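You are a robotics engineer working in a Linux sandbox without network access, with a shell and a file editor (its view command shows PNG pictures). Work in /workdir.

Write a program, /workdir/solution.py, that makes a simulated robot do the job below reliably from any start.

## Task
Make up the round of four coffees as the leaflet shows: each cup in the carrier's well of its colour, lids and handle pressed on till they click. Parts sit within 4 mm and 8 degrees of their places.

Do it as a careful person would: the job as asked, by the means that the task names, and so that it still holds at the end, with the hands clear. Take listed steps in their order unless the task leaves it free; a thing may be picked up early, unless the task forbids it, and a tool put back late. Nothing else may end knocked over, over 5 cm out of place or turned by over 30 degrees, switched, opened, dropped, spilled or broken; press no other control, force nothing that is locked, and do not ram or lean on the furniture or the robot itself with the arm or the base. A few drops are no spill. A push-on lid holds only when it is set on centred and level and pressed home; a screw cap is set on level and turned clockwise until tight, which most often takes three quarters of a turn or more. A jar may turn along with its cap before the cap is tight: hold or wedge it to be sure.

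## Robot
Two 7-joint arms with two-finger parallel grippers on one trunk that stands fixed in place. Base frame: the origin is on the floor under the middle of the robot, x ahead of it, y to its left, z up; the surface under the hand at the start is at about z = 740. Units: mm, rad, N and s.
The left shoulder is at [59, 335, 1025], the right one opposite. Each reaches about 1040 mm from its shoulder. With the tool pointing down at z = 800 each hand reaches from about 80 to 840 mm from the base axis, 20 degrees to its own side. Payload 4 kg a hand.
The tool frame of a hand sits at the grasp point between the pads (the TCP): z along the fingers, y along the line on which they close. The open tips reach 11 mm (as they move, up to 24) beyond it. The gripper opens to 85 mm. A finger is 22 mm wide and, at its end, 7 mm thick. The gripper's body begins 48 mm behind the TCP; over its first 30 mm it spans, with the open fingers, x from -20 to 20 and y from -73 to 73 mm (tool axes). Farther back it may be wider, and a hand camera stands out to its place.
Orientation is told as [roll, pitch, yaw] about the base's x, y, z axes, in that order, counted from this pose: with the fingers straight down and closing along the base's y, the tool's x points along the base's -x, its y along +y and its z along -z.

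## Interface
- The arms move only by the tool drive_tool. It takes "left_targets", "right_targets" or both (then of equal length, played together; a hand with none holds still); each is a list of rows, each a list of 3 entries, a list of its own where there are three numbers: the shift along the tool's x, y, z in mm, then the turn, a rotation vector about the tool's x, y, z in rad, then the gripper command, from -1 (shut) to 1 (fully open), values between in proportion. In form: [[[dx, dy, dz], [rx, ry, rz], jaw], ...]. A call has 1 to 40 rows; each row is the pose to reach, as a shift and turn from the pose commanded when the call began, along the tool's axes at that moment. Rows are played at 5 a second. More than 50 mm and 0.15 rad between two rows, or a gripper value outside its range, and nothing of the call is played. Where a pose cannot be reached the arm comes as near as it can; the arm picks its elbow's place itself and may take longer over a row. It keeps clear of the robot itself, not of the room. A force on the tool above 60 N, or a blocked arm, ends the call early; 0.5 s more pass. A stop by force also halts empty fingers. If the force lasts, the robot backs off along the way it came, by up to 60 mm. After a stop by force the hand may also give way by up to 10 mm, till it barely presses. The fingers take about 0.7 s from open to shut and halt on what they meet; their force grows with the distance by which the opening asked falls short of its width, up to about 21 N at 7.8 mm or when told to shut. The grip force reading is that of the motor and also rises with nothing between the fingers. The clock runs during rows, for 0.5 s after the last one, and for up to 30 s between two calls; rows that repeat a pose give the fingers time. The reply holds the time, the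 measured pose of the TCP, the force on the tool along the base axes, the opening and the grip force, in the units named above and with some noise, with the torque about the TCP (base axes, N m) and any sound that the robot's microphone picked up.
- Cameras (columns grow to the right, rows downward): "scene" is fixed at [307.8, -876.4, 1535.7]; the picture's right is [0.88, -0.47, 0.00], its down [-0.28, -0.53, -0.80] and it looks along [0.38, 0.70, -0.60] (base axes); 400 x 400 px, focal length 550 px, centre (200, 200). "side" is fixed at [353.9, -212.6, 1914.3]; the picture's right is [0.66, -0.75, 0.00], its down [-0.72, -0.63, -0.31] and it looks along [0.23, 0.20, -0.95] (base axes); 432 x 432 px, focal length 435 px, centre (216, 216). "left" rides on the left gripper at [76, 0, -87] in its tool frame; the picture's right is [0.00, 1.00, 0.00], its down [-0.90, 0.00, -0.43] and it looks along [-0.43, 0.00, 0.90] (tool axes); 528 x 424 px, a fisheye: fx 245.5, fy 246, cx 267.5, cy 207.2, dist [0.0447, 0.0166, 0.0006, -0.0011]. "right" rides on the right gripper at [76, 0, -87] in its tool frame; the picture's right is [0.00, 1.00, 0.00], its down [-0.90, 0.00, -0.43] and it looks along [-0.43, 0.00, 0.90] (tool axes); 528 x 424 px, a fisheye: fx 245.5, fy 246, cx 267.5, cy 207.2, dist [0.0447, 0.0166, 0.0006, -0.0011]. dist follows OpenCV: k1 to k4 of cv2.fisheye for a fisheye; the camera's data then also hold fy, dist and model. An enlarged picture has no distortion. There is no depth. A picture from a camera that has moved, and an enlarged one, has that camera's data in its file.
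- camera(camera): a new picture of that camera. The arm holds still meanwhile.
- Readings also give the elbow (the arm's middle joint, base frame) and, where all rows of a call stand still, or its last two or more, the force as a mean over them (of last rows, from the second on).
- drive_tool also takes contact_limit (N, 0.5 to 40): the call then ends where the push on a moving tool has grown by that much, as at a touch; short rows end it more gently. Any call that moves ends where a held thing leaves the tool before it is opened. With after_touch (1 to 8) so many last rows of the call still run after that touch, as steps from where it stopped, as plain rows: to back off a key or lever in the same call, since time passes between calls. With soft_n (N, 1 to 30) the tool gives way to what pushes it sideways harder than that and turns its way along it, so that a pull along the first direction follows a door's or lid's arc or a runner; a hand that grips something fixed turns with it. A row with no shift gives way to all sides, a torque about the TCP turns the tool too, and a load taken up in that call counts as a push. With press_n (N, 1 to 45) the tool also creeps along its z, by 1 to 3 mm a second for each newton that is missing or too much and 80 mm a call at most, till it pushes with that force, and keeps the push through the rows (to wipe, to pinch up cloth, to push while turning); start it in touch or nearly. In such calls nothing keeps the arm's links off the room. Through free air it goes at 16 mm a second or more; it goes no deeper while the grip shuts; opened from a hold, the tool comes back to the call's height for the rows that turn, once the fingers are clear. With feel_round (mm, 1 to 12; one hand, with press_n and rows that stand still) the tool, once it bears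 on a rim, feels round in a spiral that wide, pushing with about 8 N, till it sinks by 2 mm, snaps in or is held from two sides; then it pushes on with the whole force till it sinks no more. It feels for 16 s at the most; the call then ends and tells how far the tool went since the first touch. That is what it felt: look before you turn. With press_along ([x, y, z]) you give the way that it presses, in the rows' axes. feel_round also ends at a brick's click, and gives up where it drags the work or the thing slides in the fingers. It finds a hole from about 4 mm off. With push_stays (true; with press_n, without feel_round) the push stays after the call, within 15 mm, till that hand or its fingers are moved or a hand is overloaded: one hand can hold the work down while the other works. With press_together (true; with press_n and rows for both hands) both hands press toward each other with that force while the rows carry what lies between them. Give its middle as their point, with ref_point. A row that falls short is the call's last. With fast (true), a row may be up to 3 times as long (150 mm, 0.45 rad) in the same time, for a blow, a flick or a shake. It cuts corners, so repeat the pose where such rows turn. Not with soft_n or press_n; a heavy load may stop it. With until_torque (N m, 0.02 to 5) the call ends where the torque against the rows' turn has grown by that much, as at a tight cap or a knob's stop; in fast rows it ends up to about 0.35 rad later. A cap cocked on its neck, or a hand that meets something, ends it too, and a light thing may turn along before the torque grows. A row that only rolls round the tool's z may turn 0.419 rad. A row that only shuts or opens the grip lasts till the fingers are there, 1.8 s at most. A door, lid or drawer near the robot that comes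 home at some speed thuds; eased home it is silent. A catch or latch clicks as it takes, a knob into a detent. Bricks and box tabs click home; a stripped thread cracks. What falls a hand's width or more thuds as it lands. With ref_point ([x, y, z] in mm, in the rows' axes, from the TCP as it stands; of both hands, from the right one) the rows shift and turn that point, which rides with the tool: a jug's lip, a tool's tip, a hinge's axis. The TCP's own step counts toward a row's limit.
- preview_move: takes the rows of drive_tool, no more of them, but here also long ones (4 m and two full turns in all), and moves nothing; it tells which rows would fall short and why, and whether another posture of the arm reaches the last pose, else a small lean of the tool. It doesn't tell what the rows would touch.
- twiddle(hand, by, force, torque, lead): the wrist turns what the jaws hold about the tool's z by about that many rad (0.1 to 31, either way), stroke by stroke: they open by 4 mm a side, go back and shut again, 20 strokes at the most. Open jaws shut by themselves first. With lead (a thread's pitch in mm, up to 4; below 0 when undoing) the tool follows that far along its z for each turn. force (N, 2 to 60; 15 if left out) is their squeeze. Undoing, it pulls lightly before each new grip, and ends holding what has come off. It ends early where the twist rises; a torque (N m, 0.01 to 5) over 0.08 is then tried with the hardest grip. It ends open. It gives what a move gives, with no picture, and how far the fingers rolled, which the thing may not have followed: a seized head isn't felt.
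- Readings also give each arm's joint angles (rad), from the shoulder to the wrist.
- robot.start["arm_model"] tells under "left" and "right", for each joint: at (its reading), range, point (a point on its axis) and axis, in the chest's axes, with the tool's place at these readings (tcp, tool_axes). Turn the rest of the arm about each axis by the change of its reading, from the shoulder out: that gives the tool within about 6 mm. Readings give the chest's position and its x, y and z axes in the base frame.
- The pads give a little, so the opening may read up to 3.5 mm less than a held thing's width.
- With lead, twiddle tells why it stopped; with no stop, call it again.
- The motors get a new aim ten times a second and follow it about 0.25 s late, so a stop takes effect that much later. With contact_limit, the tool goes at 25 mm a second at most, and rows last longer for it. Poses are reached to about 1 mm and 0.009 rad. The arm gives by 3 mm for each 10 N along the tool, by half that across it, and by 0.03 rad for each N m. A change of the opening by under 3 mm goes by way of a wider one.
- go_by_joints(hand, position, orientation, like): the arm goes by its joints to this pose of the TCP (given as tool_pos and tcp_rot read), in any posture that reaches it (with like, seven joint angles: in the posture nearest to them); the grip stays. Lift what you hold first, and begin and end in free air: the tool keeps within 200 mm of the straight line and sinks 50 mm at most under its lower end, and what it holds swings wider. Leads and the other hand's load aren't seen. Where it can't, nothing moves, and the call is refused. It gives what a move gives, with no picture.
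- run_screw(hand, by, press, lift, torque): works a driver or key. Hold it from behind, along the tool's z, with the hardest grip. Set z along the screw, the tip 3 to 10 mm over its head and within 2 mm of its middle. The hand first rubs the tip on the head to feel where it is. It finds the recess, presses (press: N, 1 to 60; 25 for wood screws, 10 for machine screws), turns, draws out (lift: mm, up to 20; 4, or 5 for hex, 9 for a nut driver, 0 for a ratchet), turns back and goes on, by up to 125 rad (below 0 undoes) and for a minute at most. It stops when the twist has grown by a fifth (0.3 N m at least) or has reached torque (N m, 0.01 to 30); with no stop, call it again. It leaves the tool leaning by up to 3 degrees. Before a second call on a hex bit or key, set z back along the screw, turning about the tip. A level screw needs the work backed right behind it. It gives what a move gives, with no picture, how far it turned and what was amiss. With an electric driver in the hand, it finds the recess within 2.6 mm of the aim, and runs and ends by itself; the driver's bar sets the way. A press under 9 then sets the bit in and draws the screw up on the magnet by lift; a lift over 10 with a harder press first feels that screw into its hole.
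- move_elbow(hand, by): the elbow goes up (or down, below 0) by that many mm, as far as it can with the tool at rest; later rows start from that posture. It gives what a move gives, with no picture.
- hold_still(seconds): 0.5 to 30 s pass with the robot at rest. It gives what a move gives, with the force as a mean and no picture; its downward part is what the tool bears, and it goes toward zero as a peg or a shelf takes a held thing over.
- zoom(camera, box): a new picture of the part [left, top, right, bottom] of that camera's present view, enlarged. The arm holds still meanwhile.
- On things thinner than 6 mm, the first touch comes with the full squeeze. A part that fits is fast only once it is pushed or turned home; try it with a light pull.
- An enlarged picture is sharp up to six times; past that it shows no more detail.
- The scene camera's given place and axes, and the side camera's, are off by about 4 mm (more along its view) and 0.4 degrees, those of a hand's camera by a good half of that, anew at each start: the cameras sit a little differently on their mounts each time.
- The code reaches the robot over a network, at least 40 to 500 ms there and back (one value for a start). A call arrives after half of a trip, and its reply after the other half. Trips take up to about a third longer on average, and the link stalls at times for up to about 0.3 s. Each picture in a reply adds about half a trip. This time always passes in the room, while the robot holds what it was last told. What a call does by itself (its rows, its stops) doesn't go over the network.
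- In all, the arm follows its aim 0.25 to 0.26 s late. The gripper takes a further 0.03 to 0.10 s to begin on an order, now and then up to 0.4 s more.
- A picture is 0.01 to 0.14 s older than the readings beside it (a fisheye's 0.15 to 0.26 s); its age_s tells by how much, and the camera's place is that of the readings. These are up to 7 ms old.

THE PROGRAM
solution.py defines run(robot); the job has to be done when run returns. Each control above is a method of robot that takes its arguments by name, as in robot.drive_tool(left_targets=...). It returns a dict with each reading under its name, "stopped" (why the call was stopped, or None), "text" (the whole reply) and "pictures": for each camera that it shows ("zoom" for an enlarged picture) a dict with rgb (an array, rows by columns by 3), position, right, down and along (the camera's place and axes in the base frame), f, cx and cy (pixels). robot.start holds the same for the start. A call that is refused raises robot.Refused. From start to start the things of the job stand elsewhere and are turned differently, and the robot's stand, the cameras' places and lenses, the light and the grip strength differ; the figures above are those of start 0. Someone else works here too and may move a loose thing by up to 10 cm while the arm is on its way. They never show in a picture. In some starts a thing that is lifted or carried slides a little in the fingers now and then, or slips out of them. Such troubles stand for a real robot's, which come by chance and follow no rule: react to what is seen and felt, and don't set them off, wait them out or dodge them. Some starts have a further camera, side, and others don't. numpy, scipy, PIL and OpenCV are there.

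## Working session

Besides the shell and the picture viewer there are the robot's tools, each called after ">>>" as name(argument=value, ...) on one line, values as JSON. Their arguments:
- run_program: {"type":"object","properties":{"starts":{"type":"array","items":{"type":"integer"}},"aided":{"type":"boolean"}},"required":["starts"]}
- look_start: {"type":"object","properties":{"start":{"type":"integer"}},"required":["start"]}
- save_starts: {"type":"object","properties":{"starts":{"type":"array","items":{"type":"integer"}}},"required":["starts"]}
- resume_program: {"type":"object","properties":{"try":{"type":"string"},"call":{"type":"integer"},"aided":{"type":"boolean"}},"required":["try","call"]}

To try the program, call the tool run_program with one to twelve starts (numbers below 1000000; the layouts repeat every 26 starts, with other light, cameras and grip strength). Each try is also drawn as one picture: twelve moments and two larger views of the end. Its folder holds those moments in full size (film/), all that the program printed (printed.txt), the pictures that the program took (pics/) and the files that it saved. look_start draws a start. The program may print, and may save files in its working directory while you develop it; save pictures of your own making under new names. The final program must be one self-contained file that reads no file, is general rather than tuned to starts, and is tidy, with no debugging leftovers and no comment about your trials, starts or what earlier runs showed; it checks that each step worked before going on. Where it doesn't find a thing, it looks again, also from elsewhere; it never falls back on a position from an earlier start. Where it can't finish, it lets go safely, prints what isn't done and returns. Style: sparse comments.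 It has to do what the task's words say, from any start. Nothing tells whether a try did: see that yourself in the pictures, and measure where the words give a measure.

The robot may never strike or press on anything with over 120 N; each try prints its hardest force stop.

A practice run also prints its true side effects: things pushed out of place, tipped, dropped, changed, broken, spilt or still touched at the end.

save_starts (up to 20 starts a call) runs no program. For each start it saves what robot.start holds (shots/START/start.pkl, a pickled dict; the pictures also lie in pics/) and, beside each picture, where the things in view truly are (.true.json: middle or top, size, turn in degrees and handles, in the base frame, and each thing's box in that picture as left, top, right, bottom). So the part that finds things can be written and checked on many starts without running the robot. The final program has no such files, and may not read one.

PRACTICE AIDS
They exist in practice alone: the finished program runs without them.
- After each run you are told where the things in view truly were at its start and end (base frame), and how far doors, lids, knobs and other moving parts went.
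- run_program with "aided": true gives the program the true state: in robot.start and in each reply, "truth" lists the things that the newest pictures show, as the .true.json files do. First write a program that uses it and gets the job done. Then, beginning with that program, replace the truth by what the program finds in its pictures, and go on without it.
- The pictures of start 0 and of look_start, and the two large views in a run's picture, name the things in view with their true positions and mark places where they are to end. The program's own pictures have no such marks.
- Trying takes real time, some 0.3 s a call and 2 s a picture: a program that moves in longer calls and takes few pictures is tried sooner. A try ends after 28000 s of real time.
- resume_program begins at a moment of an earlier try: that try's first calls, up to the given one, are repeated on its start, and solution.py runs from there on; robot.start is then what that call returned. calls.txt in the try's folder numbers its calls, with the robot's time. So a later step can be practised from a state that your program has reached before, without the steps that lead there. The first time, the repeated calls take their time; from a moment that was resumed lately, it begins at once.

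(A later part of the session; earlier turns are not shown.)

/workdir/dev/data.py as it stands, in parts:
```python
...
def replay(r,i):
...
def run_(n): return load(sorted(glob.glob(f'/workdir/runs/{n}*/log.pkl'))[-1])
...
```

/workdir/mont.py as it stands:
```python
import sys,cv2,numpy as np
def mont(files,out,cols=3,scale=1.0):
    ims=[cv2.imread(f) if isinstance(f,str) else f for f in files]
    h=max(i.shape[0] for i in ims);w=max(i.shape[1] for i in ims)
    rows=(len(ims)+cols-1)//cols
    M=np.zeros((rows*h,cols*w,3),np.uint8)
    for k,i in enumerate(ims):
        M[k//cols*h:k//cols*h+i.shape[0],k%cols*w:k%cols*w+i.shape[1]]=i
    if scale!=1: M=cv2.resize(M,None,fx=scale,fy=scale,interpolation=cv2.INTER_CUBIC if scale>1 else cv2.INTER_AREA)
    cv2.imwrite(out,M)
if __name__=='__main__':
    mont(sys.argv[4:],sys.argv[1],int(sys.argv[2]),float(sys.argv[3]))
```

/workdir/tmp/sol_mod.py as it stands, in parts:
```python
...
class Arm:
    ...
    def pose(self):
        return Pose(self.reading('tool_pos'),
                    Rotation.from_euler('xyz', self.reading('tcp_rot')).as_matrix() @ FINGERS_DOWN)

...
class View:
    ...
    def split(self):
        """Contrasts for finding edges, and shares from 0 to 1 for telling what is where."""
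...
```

```bash
cd /workdir && cat dev/40_job.py
```

```text
LOOKOUTS = np.array([(620, -280), (710, -10), (570, 220), (790, 280), (430, 10), (860, -330), (430, -350), (430, 360)])
NUDGES = np.array([(0, 0), (1.8, 0), (-1.8, 0), (0, 1.6), (0, -1.6), (3.5, 0), (-3.5, 0),
                   (2, 2), (-2, 2), (-2, -2), (2, -2)])
ELBOW_UP = [-0.41, 0.4, 0.0, 1.5, 0.0, 1.25, 0.3]
TRIES = 9


class Handler:
    """Looks, travels, takes and brings."""

    def __init__(self, robot):
        self.link = Link(robot)
        self.arms = [Arm(self.link, name) for name in SIDE]
        self.scene = Scene()
        self.planner = Planner(self.scene)
        self.active = self.arms[0]

    def lift_clear(self, arm):
        above = self.planner.hover(arm.ordered, self.planner.cloud(arm))
        if above.p[2] > arm.ordered.p[2] + 1:
            arm.follow(sweep(arm.ordered, above), 20, 3)

    def route(self, arm, goal):
        return next((path for path in islice(self.planner.routes(arm, goal), 5) if arm.can_follow(path)), None)

    def travel(self, arm, goal):
        self.lift_clear(arm)
        path = self.route(arm, goal)
        if path is None:
            self.unwind(arm)
            path = self.route(arm, goal)
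        if path is None:
            self.planner.grudges.append((arm.load, goal))
            raise Setback(f'the {arm.name} hand finds no free way')
        arm.follow(path, *((30, 3) if arm.load else (45, 2)))

    def unwind(self, arm):
        """Brings the arm back to its usual posture; a full cup has to stay where it is meanwhile."""
        if isinstance(arm.load, Cup):
            self.link.call('move_elbow', hand=arm.name, by=200)
        else:
            arm.move(shifted(arm.ordered, 110 * UP - 50 * outward(arm, arm.ordered.p)))
            arm.go_by_joints(arm.resting_place, ELBOW_UP)

    def engage(self, arm):
        if arm is not self.active:
            other = next(other for other in self.arms if other is not arm)
            self.travel(other, other.resting_place)
            self.active = arm

    def look(self, arm):
        self.link.call('hold_still', seconds=0.7)
        view = View(self.link.call('camera', camera=arm.name)['pictures'][arm.name], arm)
        self.scene.views = [*self.scene.views[-1:], view]
        if arm.lost_load:
            raise Setback(f'the {arm.load.name} slipped out')
        if arm.load:
            self.scene.measure_load(arm, view)
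        return view

    def look_at(self, arm, spot, distance, **how):
        self.engage(arm)
        self.travel(arm, self.planner.vantage(arm, np.array([*spot[:2], self.scene.table]), distance, **how))
        return self.look(arm)

    def sight(self, arm, thing, allowed):
        """Measures a thing anew; it must not have gone farther than allowed."""
        before, view = thing.pose, self.look(arm)
        if not self.scene.track(thing, view):
            raise Setback(f'the {thing.name} is not where it was')
        if np.linalg.norm((thing.pose.p - before.p)[:2]) > allowed:
            raise Setback(f'the {thing.name} has moved')
        return view

    def check_carrier(self, arm):
        if not self.scene.carrier_stayed(self.look(arm)):
            self.scene.carrier.sure = False
            raise Setback('the carrier has moved')

    def watch_neighbours(self, view, *known):
        for thing in self.scene.others(self.scene.leaflet, *self.scene.riders, *known):
            if self.scene.exposure(thing, view) > 0.6:
                self.scene.track(thing, view)

    def search(self, things, spots, together=1):
        """Looks from one place after another till the things are found, in so many views taken together."""
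        views = []
        for spot in spots:
            missing, absent = [thing for thing in things if not thing.sure], set()
            if not missing:
                break
            arm = next((arm for arm in self.arms if arm.load), self.arms[int(spot[1] < 0)])
            try:
                views.append(self.look_at(arm, spot, 390))
            except Setback:
                if arm.lost_load:
                    raise
                continue
            for thing in missing if len(views) >= together else ():
                if thing.name not in absent and not self.scene.find(thing, views[-together:]):
                    absent.add(thing.name)

    def require(self, thing):
        spots = LOOKOUTS
        if thing.pose:
            last = thing.pose.p[:2]
            spots = [last, *sorted(LOOKOUTS, key=lambda spot: np.linalg.norm(spot - last))]
        self.search([thing], spots)
        if not thing.sure:
            raise Setback(f'the {thing.name} was not found')

    def tune_camera(self, arm):
        scene = self.scene
        self.require(scene.carrier)
        views = []
        for distance, yaw, tilt in ((300, -1.5, -0.1), (230, 0, -0.5), (220, 1.5, 0)):
            views.append(self.look_at(arm, scene.carrier.pose.p, distance, yaw=yaw, tilt=tilt))
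            if not scene.track(scene.carrier, views[-1]):
                raise Setback('the carrier is not where it was')
        result = calibrate(arm, scene.carrier, views, scene.others(scene.carrier), 4)
        if abs(result.pose.p[2] - NOMINAL_TABLE) < 2.5:
            result = calibrate(arm, scene.carrier, views, scene.others(scene.carrier), 0.1)
        if result.support < 0.5:
            arm.mount_error = np.zeros(6)
            raise Setback('the views of the carrier do not agree')
        share = 1 / (1 + sum(other.calibrated for other in self.arms))
        scene.table += share * (result.pose.p[2] - scene.table)
        scene.put(scene.carrier, Pose(np.array([*result.pose.p[:2], scene.table]), result.pose.R))
        arm.calibrated = True

    def approach(self, arm, tool, opening):
        """Takes the open hand over a tool pose."""
        self.engage(arm)
        self.lift_clear(arm)
        arm.jaw = opening
        self.travel(arm, self.planner.hover(tool, self.planner.cloud(arm)))

    def lower(self, arm, thing, tool, gap):
        """Feels its way straight down to gap over the tool pose."""
        arm.move(self.planner.hover(tool, self.planner.cloud(arm)), 20)
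        if arm.feel(tool.p + gap * UP - arm.ordered.p, 3):
            self.planner.grudges.append((thing, tool))
            raise Setback(f'the {arm.name} hand met something on its way down')

    def grip(self, arm, thing, tool):
        arm.settle(tool)
        arm.set_jaw(0)
        if abs(arm.opening - thing.WIDTH) > 4:
            thing.sure = False
            self.planner.grudges.append((thing, tool))
            raise Setback(f'the fingers missed the {thing.name}')

    def take(self, thing, seat):
        """Picks a thing up with a grip that suits its seat, unless it is held already. Returns the arm."""
        if self.active.load is thing:
            return self.active
        self.require(thing)
        arm, grip = self.planner.choose_grip(self.arms, thing, seat, self.active)
        self.approach(arm, compose(thing.pose, grip), thing.OPENING)
        self.watch_neighbours(self.sight(arm, thing, 25), thing)
        tool = compose(thing.pose, grip)
        if not self.planner.has_room(arm, tool, thing, inverse(grip), thing.OPENING):
            raise Setback(f'there is no room to grip the {thing.name} this way')
        self.lower(arm, thing, tool, 3)
        self.sight(arm, thing, 6)
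        self.grip(arm, thing, compose(thing.pose, grip))
        hold = compose(inverse(arm.pose), thing.pose)
        arm.load, arm.hold, arm.taken_from, arm.setbacks = thing, Pose(hold.p * [1, 0, 1], hold.R), thing.pose, 0
        self.lift_clear(arm)
        self.look(arm)
        return arm

    def bring(self, arm, seat_of, index):
        """Carries the load to its seat and lets it in. seat_of gives the seat as it is known at the time."""
        thing, scene = arm.load, self.scene

        def tool():
            return compose(pick(seat_of().poses, index), inverse(arm.hold))

        def above():
            return self.planner.hover(tool(), self.planner.cloud(arm))

        if thing.SIDESTEP:
            self.travel(arm, shifted(above(), -thing.SIDESTEP * camera_side(tool().R)))
        else:
            self.travel(arm, self.planner.vantage(arm, scene.carrier.pose.p, 260))
        view = self.sight(arm, scene.carrier, 25)
        self.watch_neighbours(view, thing, scene.carrier)
        for rider in scene.riders:
            scene.measure(rider, view, 3)
        if not self.planner.has_room(arm, tool(), thing, arm.hold, thing.RELEASE):
            raise Setback(f'there is no room to place the {thing.name} this way')
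        self.travel(arm, above())
        self.lower(arm, thing, tool(), thing.ENTRY + 9)
        self.check_carrier(arm)
        self.insert(arm, tool())

    def insert(self, arm, tool):
        """Lowers the load into its seat; where it lands on the seat's rim, tries a little to the side."""
        thing = arm.load
        for nudge in NUDGES[:thing.NUDGES]:
            arm.settle(shifted(tool, spin(yaw_of(tool.R)) @ [*nudge, thing.ENTRY + 5]), arm.hold.p)
            touched = arm.feel((thing.DEPTH - thing.ENTRY - 5) * UP, thing.TOUCH, 2.5)
            if arm.lost_load:
                raise Setback(f'the {thing.name} slipped out')
            if arm.pose.p[2] - tool.p[2] < thing.SEATED:
                if not touched and thing.DEPTH < 0:
                    raise Setback(f'there was nothing under the {thing.name}')
                return
            arm.rise(4, 10)
        raise Setback(f'the {thing.name} did not go into its place')

    def press(self, arm, forces, clicks):
        """Pushes down, harder each time, till there has been a click more than so many."""
        for force in forces:
            if self.link.clicks > clicks or not arm.feel(-(0.5 * force + 8) * UP, force, 2.5):
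                break
            arm.move(arm.pose, 10)
        return self.link.clicks > clicks

    def release(self, arm):
        thing = arm.load
        thing.pose = compose(arm.pose, arm.hold)
        arm.set_jaw(thing.RELEASE)
        arm.load = None
        if thing is self.scene.handle:
            arm.move(shifted(arm.ordered, -50 * arm.ordered.R[:, 2]), 20)
        else:
            thing.pose = Pose(thing.pose.p, np.eye(3))

    def put_back(self, arm):
        thing = arm.load
        tool = compose(arm.taken_from, inverse(arm.hold))
        self.travel(arm, self.planner.hover(tool, self.planner.cloud(arm)))
        arm.feel(tool.p - 12 * UP - arm.ordered.p, 2.5)
        if arm.lost_load or arm.pose.p[2] - tool.p[2] > 12:
            raise Setback(f'the {thing.name} could not be put back')
        self.release(arm)
        thing.pose, thing.sure = arm.taken_from, False
        self.lift_clear(arm)

    def recover(self):
        """After a setback: notes what was lost, takes the hand up, and puts down what it could not place."""
        self.link.call('hold_still', seconds=0.5)
        arm = self.active
        if arm.lost_load:
            thing, arm.load = arm.load, None
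            thing.pose = Pose(np.array([*arm.pose.p[:2], self.scene.table + thing.levels[0]]), thing.stances[0])
            thing.sure = False
        if not arm.load and arm.jaw == 0:
            arm.set_jaw(min(arm.opening + 20, FULL_OPENING))
        self.lift_clear(arm)
        arm.setbacks += 1
        if arm.load and arm.setbacks % 3 == 0:
            self.put_back(arm)


class Job(Handler):
    def __init__(self, robot):
        super().__init__(robot)
        self.covered = []
        self.clicks_before = 0
        self.locked = False

    def survey(self):
        pictures = self.link.robot.start['pictures']
        self.scene.find_leaflet([View(picture) for name, picture in pictures.items() if name not in SIDE])
        self.search(self.scene.things, LOOKOUTS, 3)

    def serve(self, cup):
        scene = self.scene
        self.require(scene.carrier)
        if not self.in_well(cup):
            arm = self.take(cup, cup_seat(scene, cup))
            self.bring(arm, lambda: cup_seat(scene, cup), self.planner.choose_seat(arm, cup_seat(scene, cup)))
            self.check_carrier(arm)
            self.release(arm)
            self.lift_clear(arm)
            scene.track(cup, self.sight(arm, scene.carrier, 150))
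        if not self.in_well(cup):
            raise Setback(f'the {cup.name} does not stand in the middle of its well')
        scene.riders.append(cup)

    def in_well(self, cup):
        if self.active.load is cup:
            return False
        self.require(cup)
        return np.linalg.norm((cup.pose.p - cup_seat(self.scene, cup).poses.p[0]) * [1, 1, 0.5]) < 3.3

    def next_lid(self):
        """The lid in the hand, or else the farthest of those that gave the least trouble."""
        troubles = [thing for thing, _ in self.planner.grudges]
        return self.active.load or min(
            (lid for lid in self.scene.lids if lid not in self.scene.riders),
            key=lambda lid: (not lid.sure, troubles.count(lid), -np.linalg.norm(lid.pose.p) if lid.sure else 0))

    def cover(self):
        scene, lid = self.scene, self.next_lid()
        open_cups = [cup for cup in scene.cups if cup not in self.covered]
        self.require(scene.carrier)
        arm = self.take(lid, lid_seat(open_cups))
        which, index = divmod(self.planner.choose_seat(arm, lid_seat(open_cups)), len(YAWS))
        cup, clicks = open_cups[which], self.link.clicks
        self.bring(arm, lambda: lid_seat([cup]), index)
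        if not self.press(arm, (18, 26, 34), clicks):
            raise Setback(f'the lid of the {cup.name} did not click')
        scene.riders.append(lid)
        self.covered.append(cup)
        self.release(arm)
        lid.pose = pick(lid_seat([cup]).poses, 0)

    def stand_handle(self):
        scene, handle = self.scene, self.scene.handle
        if handle in scene.riders:
            return
        self.require(scene.carrier)
        arm = self.take(handle, handle_seat(scene))
        index = self.planner.choose_seat(arm, handle_seat(scene))
        self.clicks_before = self.link.clicks
        self.bring(arm, lambda: handle_seat(scene), index)
        self.check_carrier(arm)
        scene.riders.append(handle)
        self.release(arm)
        handle.pose = Pose(handle_seat(scene).poses.p[0], spin(yaw_of(handle.pose.R)))

    def lock_handle(self):
        """Grips the bar from above, sets it straight and presses it home."""
        scene, handle = self.scene, self.scene.handle
        if self.link.clicks == self.clicks_before:
            self.require(scene.carrier)
            arm, grip = self.planner.choose_bar_grip(self.arms, self.active)
            self.approach(arm, compose(handle.pose, grip), handle.BAR_OPENING)
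            self.sight(arm, scene.carrier, 25)
            self.lower(arm, handle, compose(handle.pose, grip), 2)
            self.check_carrier(arm)
            self.grip(arm, handle, compose(handle.pose, grip))
            turning = handle_turn(scene)
            arm.follow(compose(turning, compose(inverse(handle.pose), arm.ordered)), 10, 3)
            handle.pose = pick(turning, -1)
            if not self.press(arm, (10, 18, 28), self.clicks_before):
                raise Setback('the handle did not click')
            arm.set_jaw(handle.BAR_OPENING)
        self.locked = True

    def attempt(self, step, *arguments):
        for tried in range(TRIES):
            try:
                if tried:
                    self.recover()
                return step(*arguments)
            except Setback as setback:
                if tried == TRIES - 1:
                    raise
                print(f'Trying again: {setback}.')

    def work(self):
        self.survey()
        for arm in sorted(self.arms, key=lambda arm: arm is not self.active):
            self.attempt(self.tune_camera, arm)
        for cup in self.scene.cups:
            self.attempt(self.serve, cup)
        while len(self.covered) < len(self.scene.cups):
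            self.attempt(self.cover)
        self.attempt(self.stand_handle)
        self.attempt(self.lock_handle)

    def withdraw(self):
        arm = self.active
        if arm.load:
            self.put_back(arm)
        self.travel(arm, arm.resting_place)

    def left_undone(self):
        cups = self.scene.cups
        return ([f'the {cup.name} is not in its well' for cup in cups if cup not in self.scene.riders]
                + [f'the {cup.name} has no lid pressed on' for cup in cups if cup not in self.covered]
                + ['the handle is not pressed home'] * (not self.locked))


def run(robot):
    job = Job(robot)
    try:
        job.work()
    except Setback as setback:
        print(f'Giving up: {setback}.')
        with suppress(Setback):
            job.recover()
    with suppress(Setback):
        job.attempt(job.withdraw)
    undone = job.left_undone()
    print(f'Not done: {"; ".join(undone)}.' if undone else 'The round is made up.')
```

```bash
cd /workdir && cat dev/90_debug.py tr.sh dev/data.py dev/ed.py tmp/ev4.py tmp/v.py; ls runs
```

```text
# ---- practice only ----
import pickle, time, traceback
_L = open('trace.txt', 'w'); _LOG = []; _T0 = time.process_time(); _J = []; _N = [0]
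def _say(*a):
    print(f'[{_N[0]} {_J[0].link.readings.get("clock", 0):.0f}s]', *a, file=_L, flush=True)
def _f(v, d=1): return '(' + ' '.join(f'{x:.{d}f}' for x in np.atleast_1d(v)) + ')'
def _centre(t):
    z = {Cup: -27, Lid: 8, Handle: 60.5, Carrier: 15.5}[type(t)]
    return t.pose.p + z * t.pose.R[:, 2]
def _err(t):
    if not t.pose or isinstance(t, Leaflet): return ''
    key = {Cup: t.name.split()[0] + ' espresso cup', Lid: 'espresso lid', Handle: 'carrier handle', Carrier: 'cup carrier'}[type(t)]
    c = [o for o in _J[0].link.readings.get('truth') or [] if o['name'] == key]
    s = f'{t.name} {_f(_centre(t))} tilt {np.degrees(np.arccos(min(1, t.pose.R[2, 2]))):.1f}'
    if isinstance(t, Carrier): s += f' yaw {np.degrees(yaw_of(t.pose.R)):.1f}'
    if not c: return s
    o = min(c, key=lambda o: np.linalg.norm(o['centre'] - _centre(t)))
    e = _centre(t) - o['centre']
    return s + f' ERR {_f(e)}{"!!" if np.linalg.norm(e[:2]) > 2 else ""} true tilt {o["tilt"]} yaw {o["yaw"]}'
_call = Link.call
def _c(self, control, **a):
    r = _call(self, control, **a); _N[0] += 1
    if r.get('stopped') or r.get('heard'):
        arm = _J[0].active or _J[0].arms[0]
        _say('   ', control, 'stopped:', str(r.get('stopped'))[:110], 'heard:', r.get('heard'), _f(arm.pose.p), 'F', _f(arm.reading('ft_force')), 'open', arm.opening)
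    if control == 'preview_move' and 'fall short' in r['text']: _say('    preview:', r['text'][r['text'].find('(row'):][:200].replace('\n', ' '))
    if control == 'camera':
        j = _J[0]
        _LOG.append(dict(cam=a['camera'], pic=r['pictures'][a['camera']], truth=r.get('truth'), tag=str(_N[0]),
                         state={k: v for k, v in self.readings.items() if k not in ('pictures', 'arm_model', 'truth', 'text')},
                         poses=[t.pose and tuple(t.pose) for t in j.scene.things], table=j.scene.table,
                         riders=[j.scene.things.index(t) for t in j.scene.riders],
                         arms={x.name: (x.mount_error, x.load and j.scene.things.index(x.load), x.hold and tuple(x.hold)) for x in j.arms}))
        _say(f'  pic {len(_LOG) - 1}', a['camera'])
    return r
Link.call = _c
_fit = fit; _FITS = []
def fit(*a, **k):
    r = _fit(*a, **k); _FITS.append(r); return r
_cal = calibrate; _CAL = []
def calibrate(*a):
    _CAL.append(_cal(*a)); return _CAL[-1]
def _wrap(cls, name, after=None, before=None):
    g = getattr(cls, name)
    def w(self, *a, **k):
        if before: before(self, *a, **k)
        r = g(self, *a, **k)
        if after: after(self, r, *a, **k)
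        return r
    setattr(cls, name, w)
def _sup(): return f'sup {_FITS[-1].support:.2f}/{_FITS[-1].count}'
_wrap(Scene, 'measure', lambda s, r, t, *a: _say('      measure', r, _sup(), _err(t)))
_wrap(Scene, 'carrier_stayed', lambda s, r, v: _say('      stayed', r, [(float(round(f.support, 2)), f.count) for f in _FITS[-1 - len(s.riders):]]))
_wrap(Scene, 'find', lambda s, r, t, *a: _say('      find', t.name, r, _f(t.pose.p) if r else ''))
_wrap(Scene, 'measure_load', lambda s, r, arm, v: _say('      hold', f'sup {r.support:.2f}/{r.count}', _f(arm.hold.p), 'open', arm.opening, _err(arm.load)))
_wrap(Handler, 'tune_camera', lambda s, r, arm: _say('  tuned', f'sup {_CAL[-1].support:.2f}', arm.name, _f(arm.mount_error[:3]), _f(arm.mount_error[3:], 4), 'table', _f(s.scene.table), _err(s.scene.carrier)))
_wrap(Handler, 'travel', lambda s, r, arm, g: _say('  at', arm.name, _f(g.p, 0), 'yaw', _f(np.degrees(yaw_of(g.R)), 0), 'tilt', _f(np.degrees(np.arccos(min(1, -g.R[2, 2]))), 0), 'j', _f(arm.reading('joint angles'), 1)))
_wrap(Handler, 'insert', lambda s, r, arm, tool: _say('  inserted', _f(arm.pose.p - tool.p)))
_wrap(Handler, 'unwind', lambda s, r, arm: _say('  unwound', arm.name, _f(arm.reading('joint angles'), 1)))
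_wrap(Handler, 'press', lambda s, r, arm, *a: _say('  pressed', r, _f(arm.pose.p), 'F', _f(arm.reading('ft_force'))))
_wrap(Arm, 'set_jaw', lambda s, r, o: _say('  jaw', o, '->', s.opening, 'grip', s.reading('grip_force'), _f(s.pose.p), 'F', _f(s.reading('ft_force'))))
for _n in ('serve', 'cover', 'stand_handle', 'lock_handle', 'put_back', 'withdraw'):
    _wrap(Job, _n, before=lambda s, *a, _n=_n: _say('==', _n, *[x.name for x in a], f'cpu {time.process_time() - _T0:.0f}'))
_wrap(Job, '__init__', before=lambda s, r: _J.append(s))
_si = Setback.__init__
def _sinit(self, *a): _say('  SETBACK', *a); _si(self, *a)
Setback.__init__ = _sinit
_run = run
def run(robot):
    try:
        _run(robot)
    except Exception:
        _say(traceback.format_exc()); raise
    finally:
        _say('end', f'cpu {time.process_time() - _T0:.0f}')
        for l in _LOG: l['pic'] = dict(l['pic'], rgb=np.asarray(l['pic']['rgb'], np.uint8))
        pickle.dump(_LOG, open('log.pkl', 'wb'))
# usage: tr.sh RUN from to  (call numbers)
awk -v a=${2:-0} -v b=${3:-99999} '{n=substr($1,2)+0} n>=a && n<=b' /workdir/runs/$1/trace.txt | sed -e 's/the force on the tool changed by as much as was asked.*heard/touch heard/' -e 's/  */ /g' -e 's/ true tilt/ tt/' -e 's/stopped: stopped in row/row/' -e 's/heard: None//' -e 's/drive_tool//' | cut -c1-${W:-150}
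import sys,pickle,glob,json,types,os
import numpy as np
sys.path[:0]=['/workdir','/workdir/dev']
from mont import mont
src=''.join(open(f).read() for f in sorted(glob.glob('/workdir/dev/[1-4][0-9]_*.py')))
open('/workdir/tmp/sol_mod.py','w').write(src); sys.path.insert(0,'/workdir/tmp')
import sol_mod as S
from sol_mod import *
np.set_printoptions(precision=2,suppress=True,linewidth=170)
AM=pickle.load(open('/workdir/shots/0/start.pkl','rb'))['arm_model']
class Rec:
    "a recorded picture set"
    def __init__(s,log):
        s.log=log; s.link=types.SimpleNamespace(readings=dict(log[0]['state'],arm_model=AM))
        s.arms={h:Arm(s.link,h) for h in SIDE}; s.white={}
    def view(s,i):
        l=s.log[i]; s.link.readings.update(l['state'])
        zoom=l['cam'] in SIDE and l['pic'].get('model')!='fisheye'
        v=View(l['pic'],s.arms.get(l['cam']),s.white.get(l['cam']) if zoom else None)
        s.white[l['cam']]=v.white; v.tag=l['tag']; v.cam=l['cam']; v.truth=l.get('truth'); return v
def load(path):
    d=pickle.load(open(path,'rb')); return Rec(d[1] if isinstance(d,tuple) else d)
def shot(i):
    st=pickle.load(open(f'/workdir/shots/{i}/start.pkl','rb'))
    return Rec([dict(cam=c,pic=p,tag='start',state={k:v for k,v in st.items() if k not in('pictures','arm_model')},truth=json.load(open(f'/workdir/shots/{i}/pics/000_{c}.true.json'))['things']) for c,p in st['pictures'].items()])
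def truth(r):
    T={}
    for l in r.log:
        for t in l['truth'] or []: T[(t['name'],tuple(t['centre']))]=t
    return list(T.values())
COLL=sorted(glob.glob('/workdir/runs/00[89]_*/log.pkl'))
def show(v,scale=1):
    im=v.rgb.astype(np.uint8).copy(); e=cv2.morphologyEx(v.blocked,cv2.MORPH_GRADIENT,np.ones((2,2)))>0; im[e]=(255,0,255)
    return cv2.resize(im[...,::-1],None,fx=scale,fy=scale,interpolation=cv2.INTER_CUBIC)
def things_of(T):
    out=[]
    for t in T:
        c=np.array(t['centre'],float); z0,z1=t['foot_top_z']; y=np.radians(t['yaw']); n=t['name']
        if n=='cup carrier': out.append(Carrier('carrier',Pose(np.array([*c[:2],z0]),spin(y))))
        elif 'espresso cup' in n: out.append(Cup(n.split()[0],Pose(np.array([*c[:2],c[2]+27]),np.eye(3))))
        elif 'lid' in n: out.append(Lid('lid',Pose(np.array([*c[:2],c[2]-8]),np.eye(3))))
        elif 'handle' in n:
            R=spin(y)@turn([np.pi/2,0,0]) if t['tilt']>45 else spin(y)
            out.append(Handle('handle',Pose(c-60.5*R[:,2],R)))
    return out
def draw(v,thing,pose,others=(),size=400,half=None):
    c=v.project(pose.p+pose.R@np.mean([s.centre for s in thing.solids],0)); f=match(thing,pose,v,1.5,others)
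    px=v.project(place(pose,f.points))
    h=half or (np.abs(px-c).max()*1.3 if len(px) else 50); k=size/2/h
    im=cv2.warpAffine(v.rgb.astype(np.uint8),np.array([[k,0,size/2-c[0]*k],[0,k,size/2-c[1]*k]]),(size,size),flags=cv2.INTER_CUBIC)[...,::-1].copy()
    e=misses(f,pose)
    for p,w,m in zip(px,f.weights,e):
        cv2.circle(im,tuple((((p-c)*k+size/2)*8).round().astype(int)),9,(0,255,0) if w>.5 and abs(m)<2.5 else (255,0,255),-1,cv2.LINE_AA,3)
    return im
def replay(r,i):
    "scene, arm and view as they were at picture i"
    l=r.log[i]; sc=Scene(); sc.table=l['table']
    for t,p in zip(sc.things,l['poses']): t.pose=p and Pose(*p); t.sure=bool(p)
    sc.riders=[sc.things[k] for k in l['riders']]
    for n,(me,ld,hd) in l['arms'].items():
        a=r.arms[n]; a.mount_error=me; a.load=None if ld is None else sc.things[ld]; a.hold=hd and Pose(*hd)
    v=r.view(i); a=r.arms.get(l['cam'])
    if a and a.load: a.load.pose=compose(a.pose,a.hold)
    return sc,a,v
def run_(n): return load(sorted(glob.glob(f'/workdir/runs/{n}*/log.pkl'))[-1])
def label(im,s): cv2.putText(im,s,(4,16),0,.5,(0,0,0),3); cv2.putText(im,s,(4,16),0,.5,(255,255,255),1); return im
def sub(f,*pairs):
    f='/workdir/dev/'+f; s=open(f).read()
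    for a,b in pairs:
        assert s.count(a)==1,(f,a,s.count(a))
        s=s.replace(a,b)
    open(f,'w').write(s)
# in-hand measuring, played through each carry
from data import *
from ev import RUNS
import time,collections
def cen(t,pose): return pose.p+{Cup:-27,Lid:8,Handle:60.5}[type(t)]*pose.R[:,2]
R=collections.defaultdict(list)
for name in ['014_start2']+RUNS:
    r=run_(name); last=None
    for i,l in enumerate(r.log):
        ld=l['arms'][l['cam']][1]
        if ld is None: last=None; continue
        sc,a,v=replay(r,i); t=a.load
        if last is None: a.first_hold=a.hold
        else: a.hold,a.first_hold=last
        t0=time.time(); b=sc.measure_load(a,v); dt=time.time()-t0; last=a.hold,a.first_hold
        key={Cup: t.name.split()[0] + ' espresso cup', Lid: 'espresso lid', Handle: 'carrier handle'}[type(t)]
        c=[o for o in v.truth if o['name']==key]
        if not c: continue
        o=min(c,key=lambda o:np.linalg.norm(o['centre']-cen(t,t.pose)))
        e=cen(t,t.pose)-o['centre']; tl=np.degrees(np.arccos(min(1,t.pose.R[2,2])))
        R[type(t).__name__].append((np.linalg.norm(e[:2]),abs(e[2]),abs(tl-o['tilt']),b.support,dt))
        if np.linalg.norm(e[:2])>2.2 or abs(e[2])>2.6 or abs(tl-o['tilt'])>2.6:
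            print(name,i,t.name,f'{b.support:.2f}/{b.count}',e.round(1),f'tilt {tl:.1f} {o["tilt"]} {dt:.1f}s')
for k in R: print(k,len(R[k]),'xy z tilt sup t\n',np.quantile(R[k],[.02,.5,.9,.98,1],axis=0).T)
# usage: v.py RUN:pic,pic ... ; draws the load (or the thing named by env T) on the pictures
from data import *
ims=[]; k=float(os.environ.get('K',1.5)); crop=eval(os.environ.get('C','(130,40,400,424)')); cols=int(os.environ.get('N',4))
for a_ in sys.argv[1:]:
    name,idx=a_.split(':'); r=run_(name)
    for i in map(int,idx.split(',')):
        sc,a,v=replay(r,i); im=cv2.resize(v.rgb.astype(np.uint8)[...,::-1],None,fx=k,fy=k,interpolation=cv2.INTER_CUBIC)
        T=os.environ.get('T')
        ts=[t for t in (things_of(v.truth) if os.environ.get('TRUE') else sc.others(sc.leaflet)) if T=='all' or T in t.name] if T else [a.load] if a.load else []
        for t in ts:
            f=match(t,t.pose,v,1.5,[o for o in sc.others(t) if np.linalg.norm(o.pose.p-t.pose.p)>4]); px=v.project(place(t.pose,f.points)); e=misses(f,t.pose)
            for p,w,m in zip(px,f.weights,e): cv2.circle(im,tuple((((p+.5)*k-.5)*8).round().astype(int)),8,(0,255,0) if w>.5 and abs(m)<2.5 else (255,0,255),-1,cv2.LINE_AA,3)
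        x0,y0,x1,y1=[int(c*k) for c in crop]
        ims.append(label(im[y0:y1,x0:x1].copy(),f'{name} {i}'))
while len(ims)%cols and len(ims)>cols: ims.append(ims[0]*0)
cv2.imwrite('tmp/a.png',np.vstack([np.hstack(ims[i:i+cols]) for i in range(0,len(ims),cols)]))
001_start0
003_start0
004_start0
005_start2
006_start2
007_start2
008_start0
008_start13
009_start11
009_start12
009_start15
009_start17
009_start3
009_start6
009_start8
010_start0
010_start3
010_start8
011_start0
011_start3
011_start8
012_start2
013_start0
013_start2
013_start5
014_start0
014_start12
014_start2
014_start5
015_start0
015_start12
015_start2
015_start5
016_start1
016_start3
016_start4
016_start6
016_start7
016_start8
```

```bash
cd /workdir && export PYTHONPATH=dev:tmp:$PYTHONPATH OMP_NUM_THREADS=1 OPENBLAS_NUM_THREADS=1 && head -12 tmp/ev.py && time python3 tmp/ev4.py
```

```text
# support at truth and at wrong places, errors from perturbed starts; per kind
from data import *
import collections,time
RUNS=[p.split('/')[-2] for p in sorted(glob.glob('/workdir/runs/01[5-9]_*/log.pkl')+glob.glob('/workdir/runs/02*_*/log.pkl'))]
def cases(runs,step=1):
    for name in runs:
        r=run_(name)
        for i,l in list(enumerate(r.log))[::step]:
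            if not np.any(l['arms'][l['cam']][0]) or not l['truth']: continue
            sc,a,v=replay(r,i)
            ts=things_of(v.truth); src=[o for o in v.truth if any(k in o['name'] for k in('carrier','espresso'))]
            for t,o in zip(ts,src):
015_start0 20 red cup 0.73/0 [-0.3 -0.9  2.6] tilt 0.7 0 0.1s
015_start12 40 yellow cup 0.84/83 [-2.1 -0.8  1.4] tilt 2.2 0 0.1s
015_start12 64 handle 0.99/76 [-0.6  2.6 -1.2] tilt 90.2 90 0.0s
015_start2 57 handle 0.91/65 [0.2 2.3 1.4] tilt 92.1 90 0.0s
015_start2 60 handle 0.87/45 [-0.8  2.1 -2.1] tilt 1.7 1 0.0s
015_start5 58 handle 0.94/64 [0.7 2.3 0.3] tilt 91.9 90 0.0s
016_start1 58 handle 0.88/75 [-2.3  2.  -1.2] tilt 90.1 90 0.0s
016_start1 59 handle 0.99/76 [-0.9 -0.7 -2.9] tilt 37.5 38 0.0s
016_start3 10 red cup 0.81/71 [-0.7  3.2  2.5] tilt 2.9 0 1.4s
016_start3 50 lid 0.85/79 [ 0.7 -0.  -1. ] tilt 8.0 0 0.8s
016_start4 25 green cup 0.86/74 [ 2.4 -1.1  2.1] tilt 2.9 1 0.0s
016_start4 58 lid 1.00/74 [-0.4 -0.4  0.6] tilt 0.0 4 0.0s
016_start4 59 lid 0.86/64 [-0.9  0.3 -3.4] tilt 14.6 3 0.8s
016_start4 60 lid 0.63/0 [-0.5  1.2 -3.1] tilt 14.6 3 0.8s
016_start6 14 red cup 0.92/62 [ 1.7 -0.3  3.1] tilt 2.4 2 0.0s
016_start6 16 red cup 0.87/62 [2.  0.2 3.4] tilt 0.9 4 0.0s
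016_start6 17 red cup 0.48/0 [2.  0.  3.1] tilt 0.9 6 1.2s
016_start6 18 red cup 0.93/61 [2.  0.2 3.5] tilt 0.4 6 0.1s
016_start6 19 red cup 0.67/58 [ 2.9 -1.3  6.1] tilt 1.5 6 1.4s
016_start6 33 green cup 0.83/67 [1.2 0.2 2.2] tilt 2.3 5 0.1s
016_start6 65 lid 0.81/68 [ 0.4 -0.6  1. ] tilt 0.3 5 0.0s
016_start6 66 lid 0.91/71 [ 0.7 -0.1 -0.1] tilt 8.8 4 1.4s
016_start6 76 lid 0.84/77 [-2.7  0.7 -2.4] tilt 4.6 5 0.0s
016_start6 82 handle 0.95/41 [-2.1  1.6 -1.2] tilt 0.8 3 0.0s
016_start7 37 blue cup 0.89/83 [-0.4 -4.  -3. ] tilt 2.8 0 0.0s
Cup 198 xy z tilt sup t
 [[0.11 0.6  1.29 2.29 3.99]
 [0.01 0.57 1.69 3.14 6.1 ]
 [0.01 0.36 1.17 2.9  5.61]
 [0.63 0.86 0.93 0.94 0.95]
 [0.04 0.04 0.08 1.16 1.46]]
Lid 124 xy z tilt sup t
 [[ 0.1   0.68  1.14  1.62  2.76]
 [ 0.02  0.29  0.76  1.84  3.39]
 [ 0.    0.26  1.    6.49 11.55]
 [ 0.67  0.95  1.    1.    1.  ]
 [ 0.02  0.03  0.05  1.13  1.44]]
Handle 40 xy z tilt sup t
 [[0.3  1.04 2.36 2.74 2.98]
 [0.05 1.54 2.2  2.65 2.9 ]
 [0.02 0.44 1.72 2.1  2.16]
 [0.78 0.93 0.96 0.99 0.99]
 [0.03 0.03 0.04 0.04 0.04]]
real	0m49.884s
user	0m49.646s
sys	0m0.219s
```

```bash
cd /workdir && export PYTHONPATH=dev:tmp:$PYTHONPATH OMP_NUM_THREADS=1 OPENBLAS_NUM_THREADS=1 && K=1.6 C="(150,130,390,424)" N=4 python3 tmp/v.py 016_start6:14,16,17,19 016_start3:10,50 016_start4:59 016_start7:37 && W=170 sh tr.sh 016_start6 | sed -n '/serve red/,/serve green/p' | head -70
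```

```text
[54 80s] == serve red cup cpu 9
[56 83s] at left (805 65 850) yaw (-169) tilt (26) j (0.6 1.1 0.4 0.8 -0.1 0.9 -0.6)
[58 84s] pic 11 left
[58 84s] measure True sup 0.91/125 red cup (803.7 66.3 767.0) tilt 0.0 ERR (-0.3 0.3 -0.0) tt 0 yaw -132.0
[62 90s] pic 12 left
[62 90s] measure True sup 0.49/110 red cup (802.8 66.7 767.0) tilt 0.0 ERR (-1.2 0.7 -0.0) tt 0 yaw -132.0
[64 92s] jaw 0 -> 50.1 grip 29.5 (801.8 66.7 796.0) F (0.7 0.6 0.3)
[67 96s] pic 13 left
[67 96s] hold sup 0.70/70 (1.4 -0.4 0.5) open 50.1 red cup (803.6 67.9 862.8) tilt 2.1 ERR (0.6 0.9 1.8) tt 0 yaw -132.0
[69 100s] at left (654 56 887) yaw (-180) tilt (24) j (0.7 0.7 0.4 1.4 -0.1 0.6 -0.5)
[71 101s] pic 14 left
[71 101s] hold sup 0.89/62 (1.9 -0.1 -0.9) open 50.1 red cup (655.7 55.7 861.1) tilt 2.4 ERR (1.7 -0.3 3.1) tt 2 yaw -143.0
[71 101s] measure True sup 0.96/408 carrier (665.1 10.3 755.5) tilt 0.0 yaw -89.6 ERR (0.1 0.3 0.5) tt 0 yaw -90.0
[71 101s] measure True sup 0.87/147 yellow cup (644.2 323.7 784.0) tilt 0.0 ERR (-1.8 1.7 -1.0)!! tt 0 yaw 33.0
[71 101s] measure True sup 0.84/89 lid (673.6 -206.4 748.0) tilt 0.0 ERR (0.6 0.6 -0.0) tt 0 yaw -9.0
[73 104s] at left (709 56 885) yaw (-180) tilt (21) j (0.6 0.9 0.3 1.2 -0.1 0.8 -0.4)
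[77 109s] pic 15 left
[77 109s] hold sup 0.51/0 (1.9 -0.1 -0.9) open 50.1 red cup (711.1 55.3 807.3) tilt 0.3 ERR (2.1 -0.7 3.3)!! tt 4 yaw -143.0
[77 109s] stayed True [(0.83, 226)]
[79 115s]  row 12 (left hand): touch  (709.1 56.7 804.0) F (0.6 -0.4 1.6) open 50.1
[80 116s] SETBACK the red cup did not go into its place
[82 119s] == serve red cup cpu 15
[84 121s] at left (654 56 885) yaw (-180) tilt (21) j (0.7 0.8 0.3 1.4 -0.1 0.7 -0.5)
[86 122s] pic 16 left
[86 122s] hold sup 0.85/63 (2.1 0.0 -1.3) open 50.1 red cup (657.2 55.4 861.6) tilt 1.2 ERR (2.2 0.4 3.6)!! tt 4 yaw -143.0
[86 122s] measure True sup 0.97/412 carrier (663.6 10.7 755.5) tilt 0.0 yaw -88.7 ERR (0.6 -0.3 0.5) tt 0 yaw -89.0
[86 122s] measure True sup 0.91/147 yellow cup (644.0 323.8 784.0) tilt 0.0 ERR (-2.0 1.8 -1.0)!! tt 0 yaw 33.0
[86 122s] measure True sup 0.83/89 lid (673.9 -206.5 748.0) tilt 0.0 ERR (0.9 0.5 -0.0) tt 0 yaw -9.0
[88 124s] at left (707 58 885) yaw (-179) tilt (20) j (0.6 0.9 0.3 1.1 -0.1 0.9 -0.4)
[92 130s] pic 17 left
[92 130s] hold sup 0.44/0 (2.1 0.0 -1.3) open 50.1 red cup (708.2 57.2 808.4) tilt 0.3 ERR (2.2 0.2 3.4)!! tt 6 yaw -142.0
[92 130s] stayed True [(0.83, 241)]
[98 138s]  row 3 (left hand): touch  (706.8 58.1 825.5) F (0.3 -0.6 0.7) open 50.1
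[99 139s] SETBACK the red cup did not go into its place
[101 141s] == serve red cup cpu 18
[103 143s] at left (652 56 885) yaw (-179) tilt (20) j (0.7 0.8 0.3 1.3 -0.1 0.8 -0.5)
[105 144s] pic 18 left
[105 144s] hold sup 0.90/61 (2.1 -0.0 -1.4) open 50.1 red cup (653.0 57.3 860.5) tilt 0.4 ERR (2.0 0.3 3.5)!! tt 6 yaw -142.0
[105 144s] measure True sup 0.97/419 carrier (663.3 10.9 755.5) tilt 0.0 yaw -88.7 ERR (0.3 -0.1 0.5) tt 0 yaw -89.0
[105 144s] measure True sup 0.88/146 yellow cup (643.9 323.6 784.0) tilt 0.0 ERR (-2.1 1.6 -1.0)!! tt 0 yaw 33.0
[105 144s] measure True sup 0.83/89 lid (673.5 -206.0 748.0) tilt 0.0 ERR (0.5 1.0 -0.0) tt 0 yaw -9.0
[107 146s] at left (707 58 885) yaw (-179) tilt (20) j (0.6 0.9 0.3 1.1 -0.1 0.9 -0.4)
[111 151s] pic 19 left
[111 151s] hold sup 0.65/58 (3.0 0.4 -3.0) open 50.1 red cup (707.9 56.7 810.1) tilt 1.5 ERR (2.9 -1.3 6.1)!! tt 6 yaw -142.0
[111 151s] stayed True [(0.84, 244)]
[117 159s]  row 2 (left hand): touch  (705.9 57.9 825.9) F (1.2 0.1 -0.3) open 50.1
[118 160s] SETBACK the red cup did not go into its place
[120 163s] == put_back left cpu 21
[122 165s] at left (801 67 883) yaw (-169) tilt (20) j (0.5 1.2 0.3 0.4 -0.1 1.3 -0.6)
[123 169s]  row 20 (left hand): touch  (801.1 66.4 797.7) F (0.1 -0.5 0.4) open 50.1
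[124 170s] jaw 66.0 -> 66.1 grip 0.1 (801.1 66.3 797.7) F (0.2 0.9 -0.5)
[125 172s] == serve red cup cpu 21
[127 174s] at left (711 100 1015) yaw (160) tilt (23) j (0.4 0.7 0.1 1.1 -0.1 1.0 0.1)
[129 175s] pic 20 left
[129 175s] find red cup False 
[131 179s] at left (470 540 1080) yaw (-157) tilt (0) j (-0.2 0.4 0.4 1.3 -0.1 1.5 0.2)
[133 182s] at right (683 -46 1027) yaw (-155) tilt (14) j (0.2 0.8 -0.6 0.8 0.5 1.4 -0.2)
[135 184s] pic 21 right
[135 184s] find red cup False 
[137 188s] at right (470 -540 1080) yaw (157) tilt (0) j (-0.8 0.4 -0.5 1.3 0.2 1.5 -0.1)
[139 191s] at left (735 284 1027) yaw (176) tilt (14) j (0.1 0.8 0.2 0.8 -0.2 1.3 0.1)
[141 192s] pic 22 left
[141 192s] measure True sup 0.64/138 red cup (797.6 66.7 767.0) tilt 0.0 ERR (0.6 -0.3 -0.0) tt 0 yaw -134.0
[141 192s] find red cup True (797.6 66.7 794.0)
[143 195s] at left (797 67 852) yaw (158) tilt (17) j (0.4 1.1 0.1 0.6 -0.1 1.1 0.1)
[145 196s] pic 23 left
[145 196s] measure True sup 0.96/108 red cup (796.7 67.5 767.0) tilt 0.0 ERR (-0.3 0.5 -0.0) tt 0 yaw -134.0
[145 196s] measure True sup 0.80/77 lid (673.6 -207.3 748.0) tilt 0.0 ERR (0.6 -0.3 -0.0) tt 0 yaw -9.0
[149 203s] pic 24 left
[149 203s] measure True sup 0.56/108 red cup (796.7 67.6 767.0) tilt 0.0 ERR (-0.3 0.6 -0.0) tt 0 yaw -134.0
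```

View /workdir/tmp/a.png

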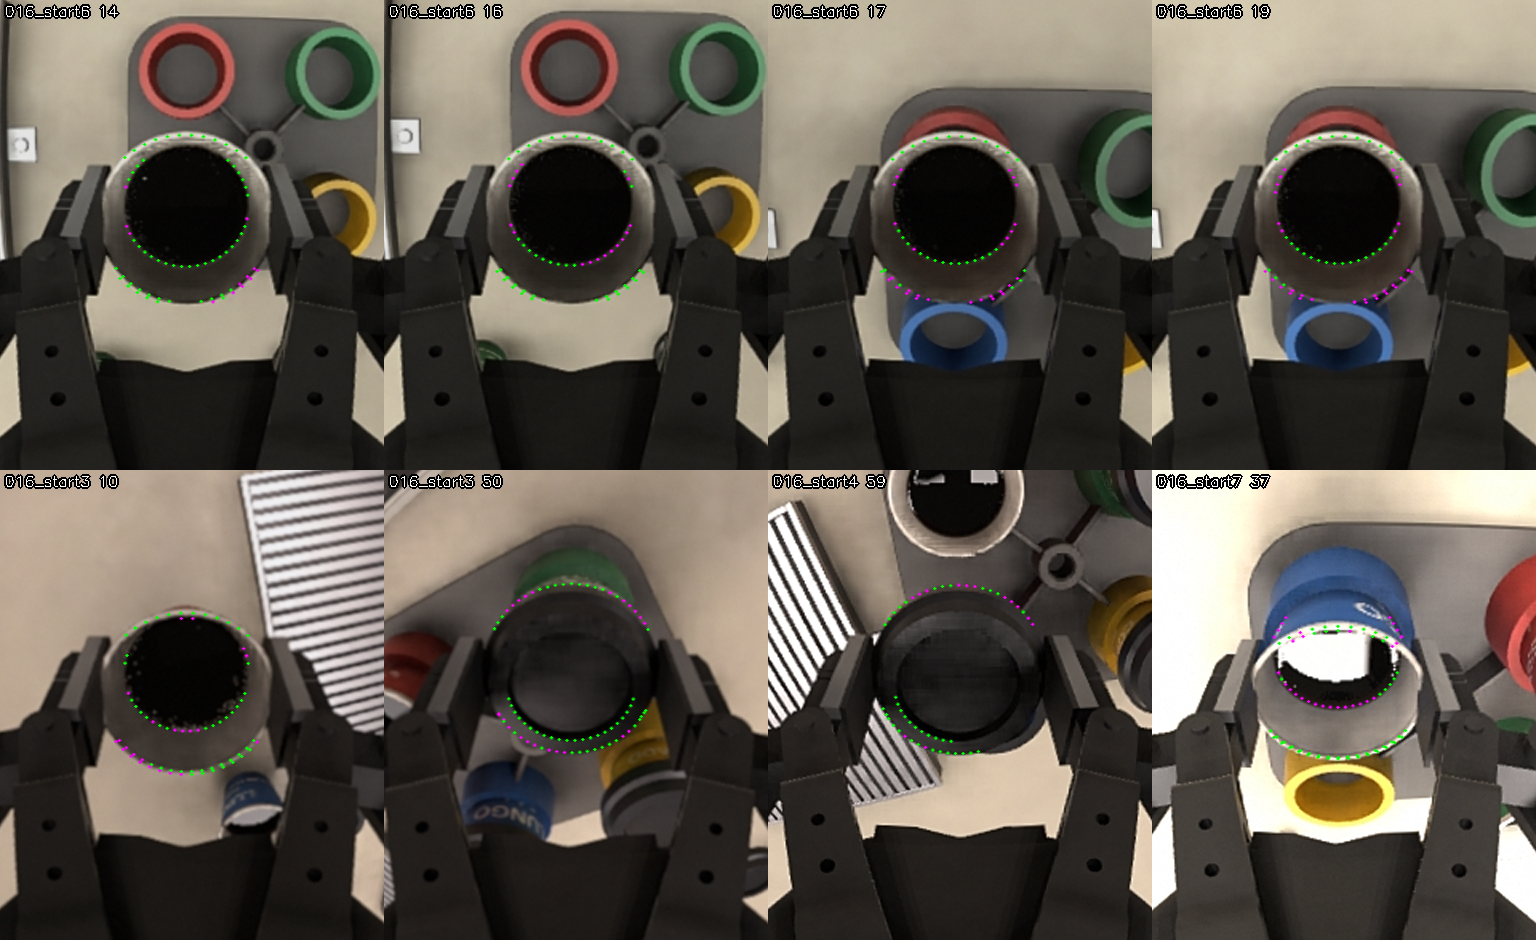

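```bash
cd /workdir && export PYTHONPATH=dev:tmp:$PYTHONPATH OMP_NUM_THREADS=1 OPENBLAS_NUM_THREADS=1 && cat > tmp/sl.py <<'E'
# true holds through each carry
from data import *
RUNS=[p.split('/')[-2] for p in sorted(glob.glob('/workdir/runs/%s*/log.pkl'%(sys.argv[1] if len(sys.argv)>1 else '01[4-9]')))]
def cen(t,pose): return pose.p+{Cup:-27,Lid:8,Handle:60.5}[type(t)]*pose.R[:,2]
n=0
for name in RUNS:
    r=run_(name); seq=[]
    def flush():
        global n
        if len(seq)>1:
            n+=1
            P=np.array([s[2] for s in seq]); 
            if np.ptp(P,axis=0).max()>2.2 or np.abs(np.array([s[4] for s in seq])[0]).max()>2.2:
                print(name,seq[0][1],'first hold err',seq[0][4].round(1))
                for s in seq: print('    ',s[0],s[2].round(1),'tilt',s[3])
    for i,l in enumerate(r.log):
        ld=l['arms'][l['cam']][1]
        if ld is None or not l['truth']: flush(); seq=[]; continue
        sc,a,v=replay(r,i); t=a.load
        key={Cup: t.name.split()[0] + ' espresso cup', Lid: 'espresso lid', Handle: 'carrier handle'}[type(t)]
        c=[o for o in v.truth if o['name']==key]
        if not c: continue
        o=min(c,key=lambda o:np.linalg.norm(o['centre']-cen(t,t.pose)))
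        seq.append((i,t.name,(o['centre']-a.pose.p)@a.pose.R,o['tilt'],(o['centre']-cen(t,t.pose))@a.pose.R))
    flush()
print(n,'carries')
E
python3 tmp/sl.py
```

```text
014_start2 yellow cup first hold err [ 0.6 -0.2 -0.5]
     30 [ 0.7 -0.3 29.4] tilt 0
     31 [ 0.9  1.4 27.2] tilt 5
     32 [ 0.8  2.8 21.5] tilt 6
     33 [ 0.4  2.4 21.5] tilt 6
     34 [ 0.9  2.4 21.9] tilt 6
     35 [ 0.7  2.4 22.1] tilt 6
     36 [ 0.4  3.  21.8] tilt 6
     37 [ 1.   3.2 22.1] tilt 6
     38 [ 1.2  2.7 21.9] tilt 6
     39 [ 0.8  3.1 22.2] tilt 6
     40 [ 0.9  2.3 21.7] tilt 6
     41 [ 0.8  2.7 21.7] tilt 6
     42 [ 0.5  2.5 22. ] tilt 6
     43 [ 0.6  2.5 22.2] tilt 6
     44 [ 1.2  3.1 21.7] tilt 6
     45 [ 0.1  2.8 21.8] tilt 6
     46 [ 0.8  3.2 22.1] tilt 6
015_start2 lid first hold err [-0.8 -0.2 -0.1]
     47 [-1.2 -0.2 12.3] tilt 0
     48 [-0.8 -0.5  8.5] tilt 0
     49 [-1.4  0.   7.6] tilt 0
016_start6 green cup first hold err [ 0.  -0.4 -0.6]
     32 [-7.9 -0.4 28.1] tilt 0
     33 [-7.7  1.8 26.2] tilt 5
     34 [-8.1  2.  26.5] tilt 3
     35 [-7.8  2.8 26.3] tilt 2
016_start6 yellow cup first hold err [ 1.5 -1.  11.3]
     46 [ 0.8 -1.  39.8] tilt 2
     47 [ 0.9 -0.9 40. ] tilt 0
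     48 [ 0.9 -0.6 39.4] tilt 0
     49 [ 1.1 -1.2 39.9] tilt 0
112 carries
```

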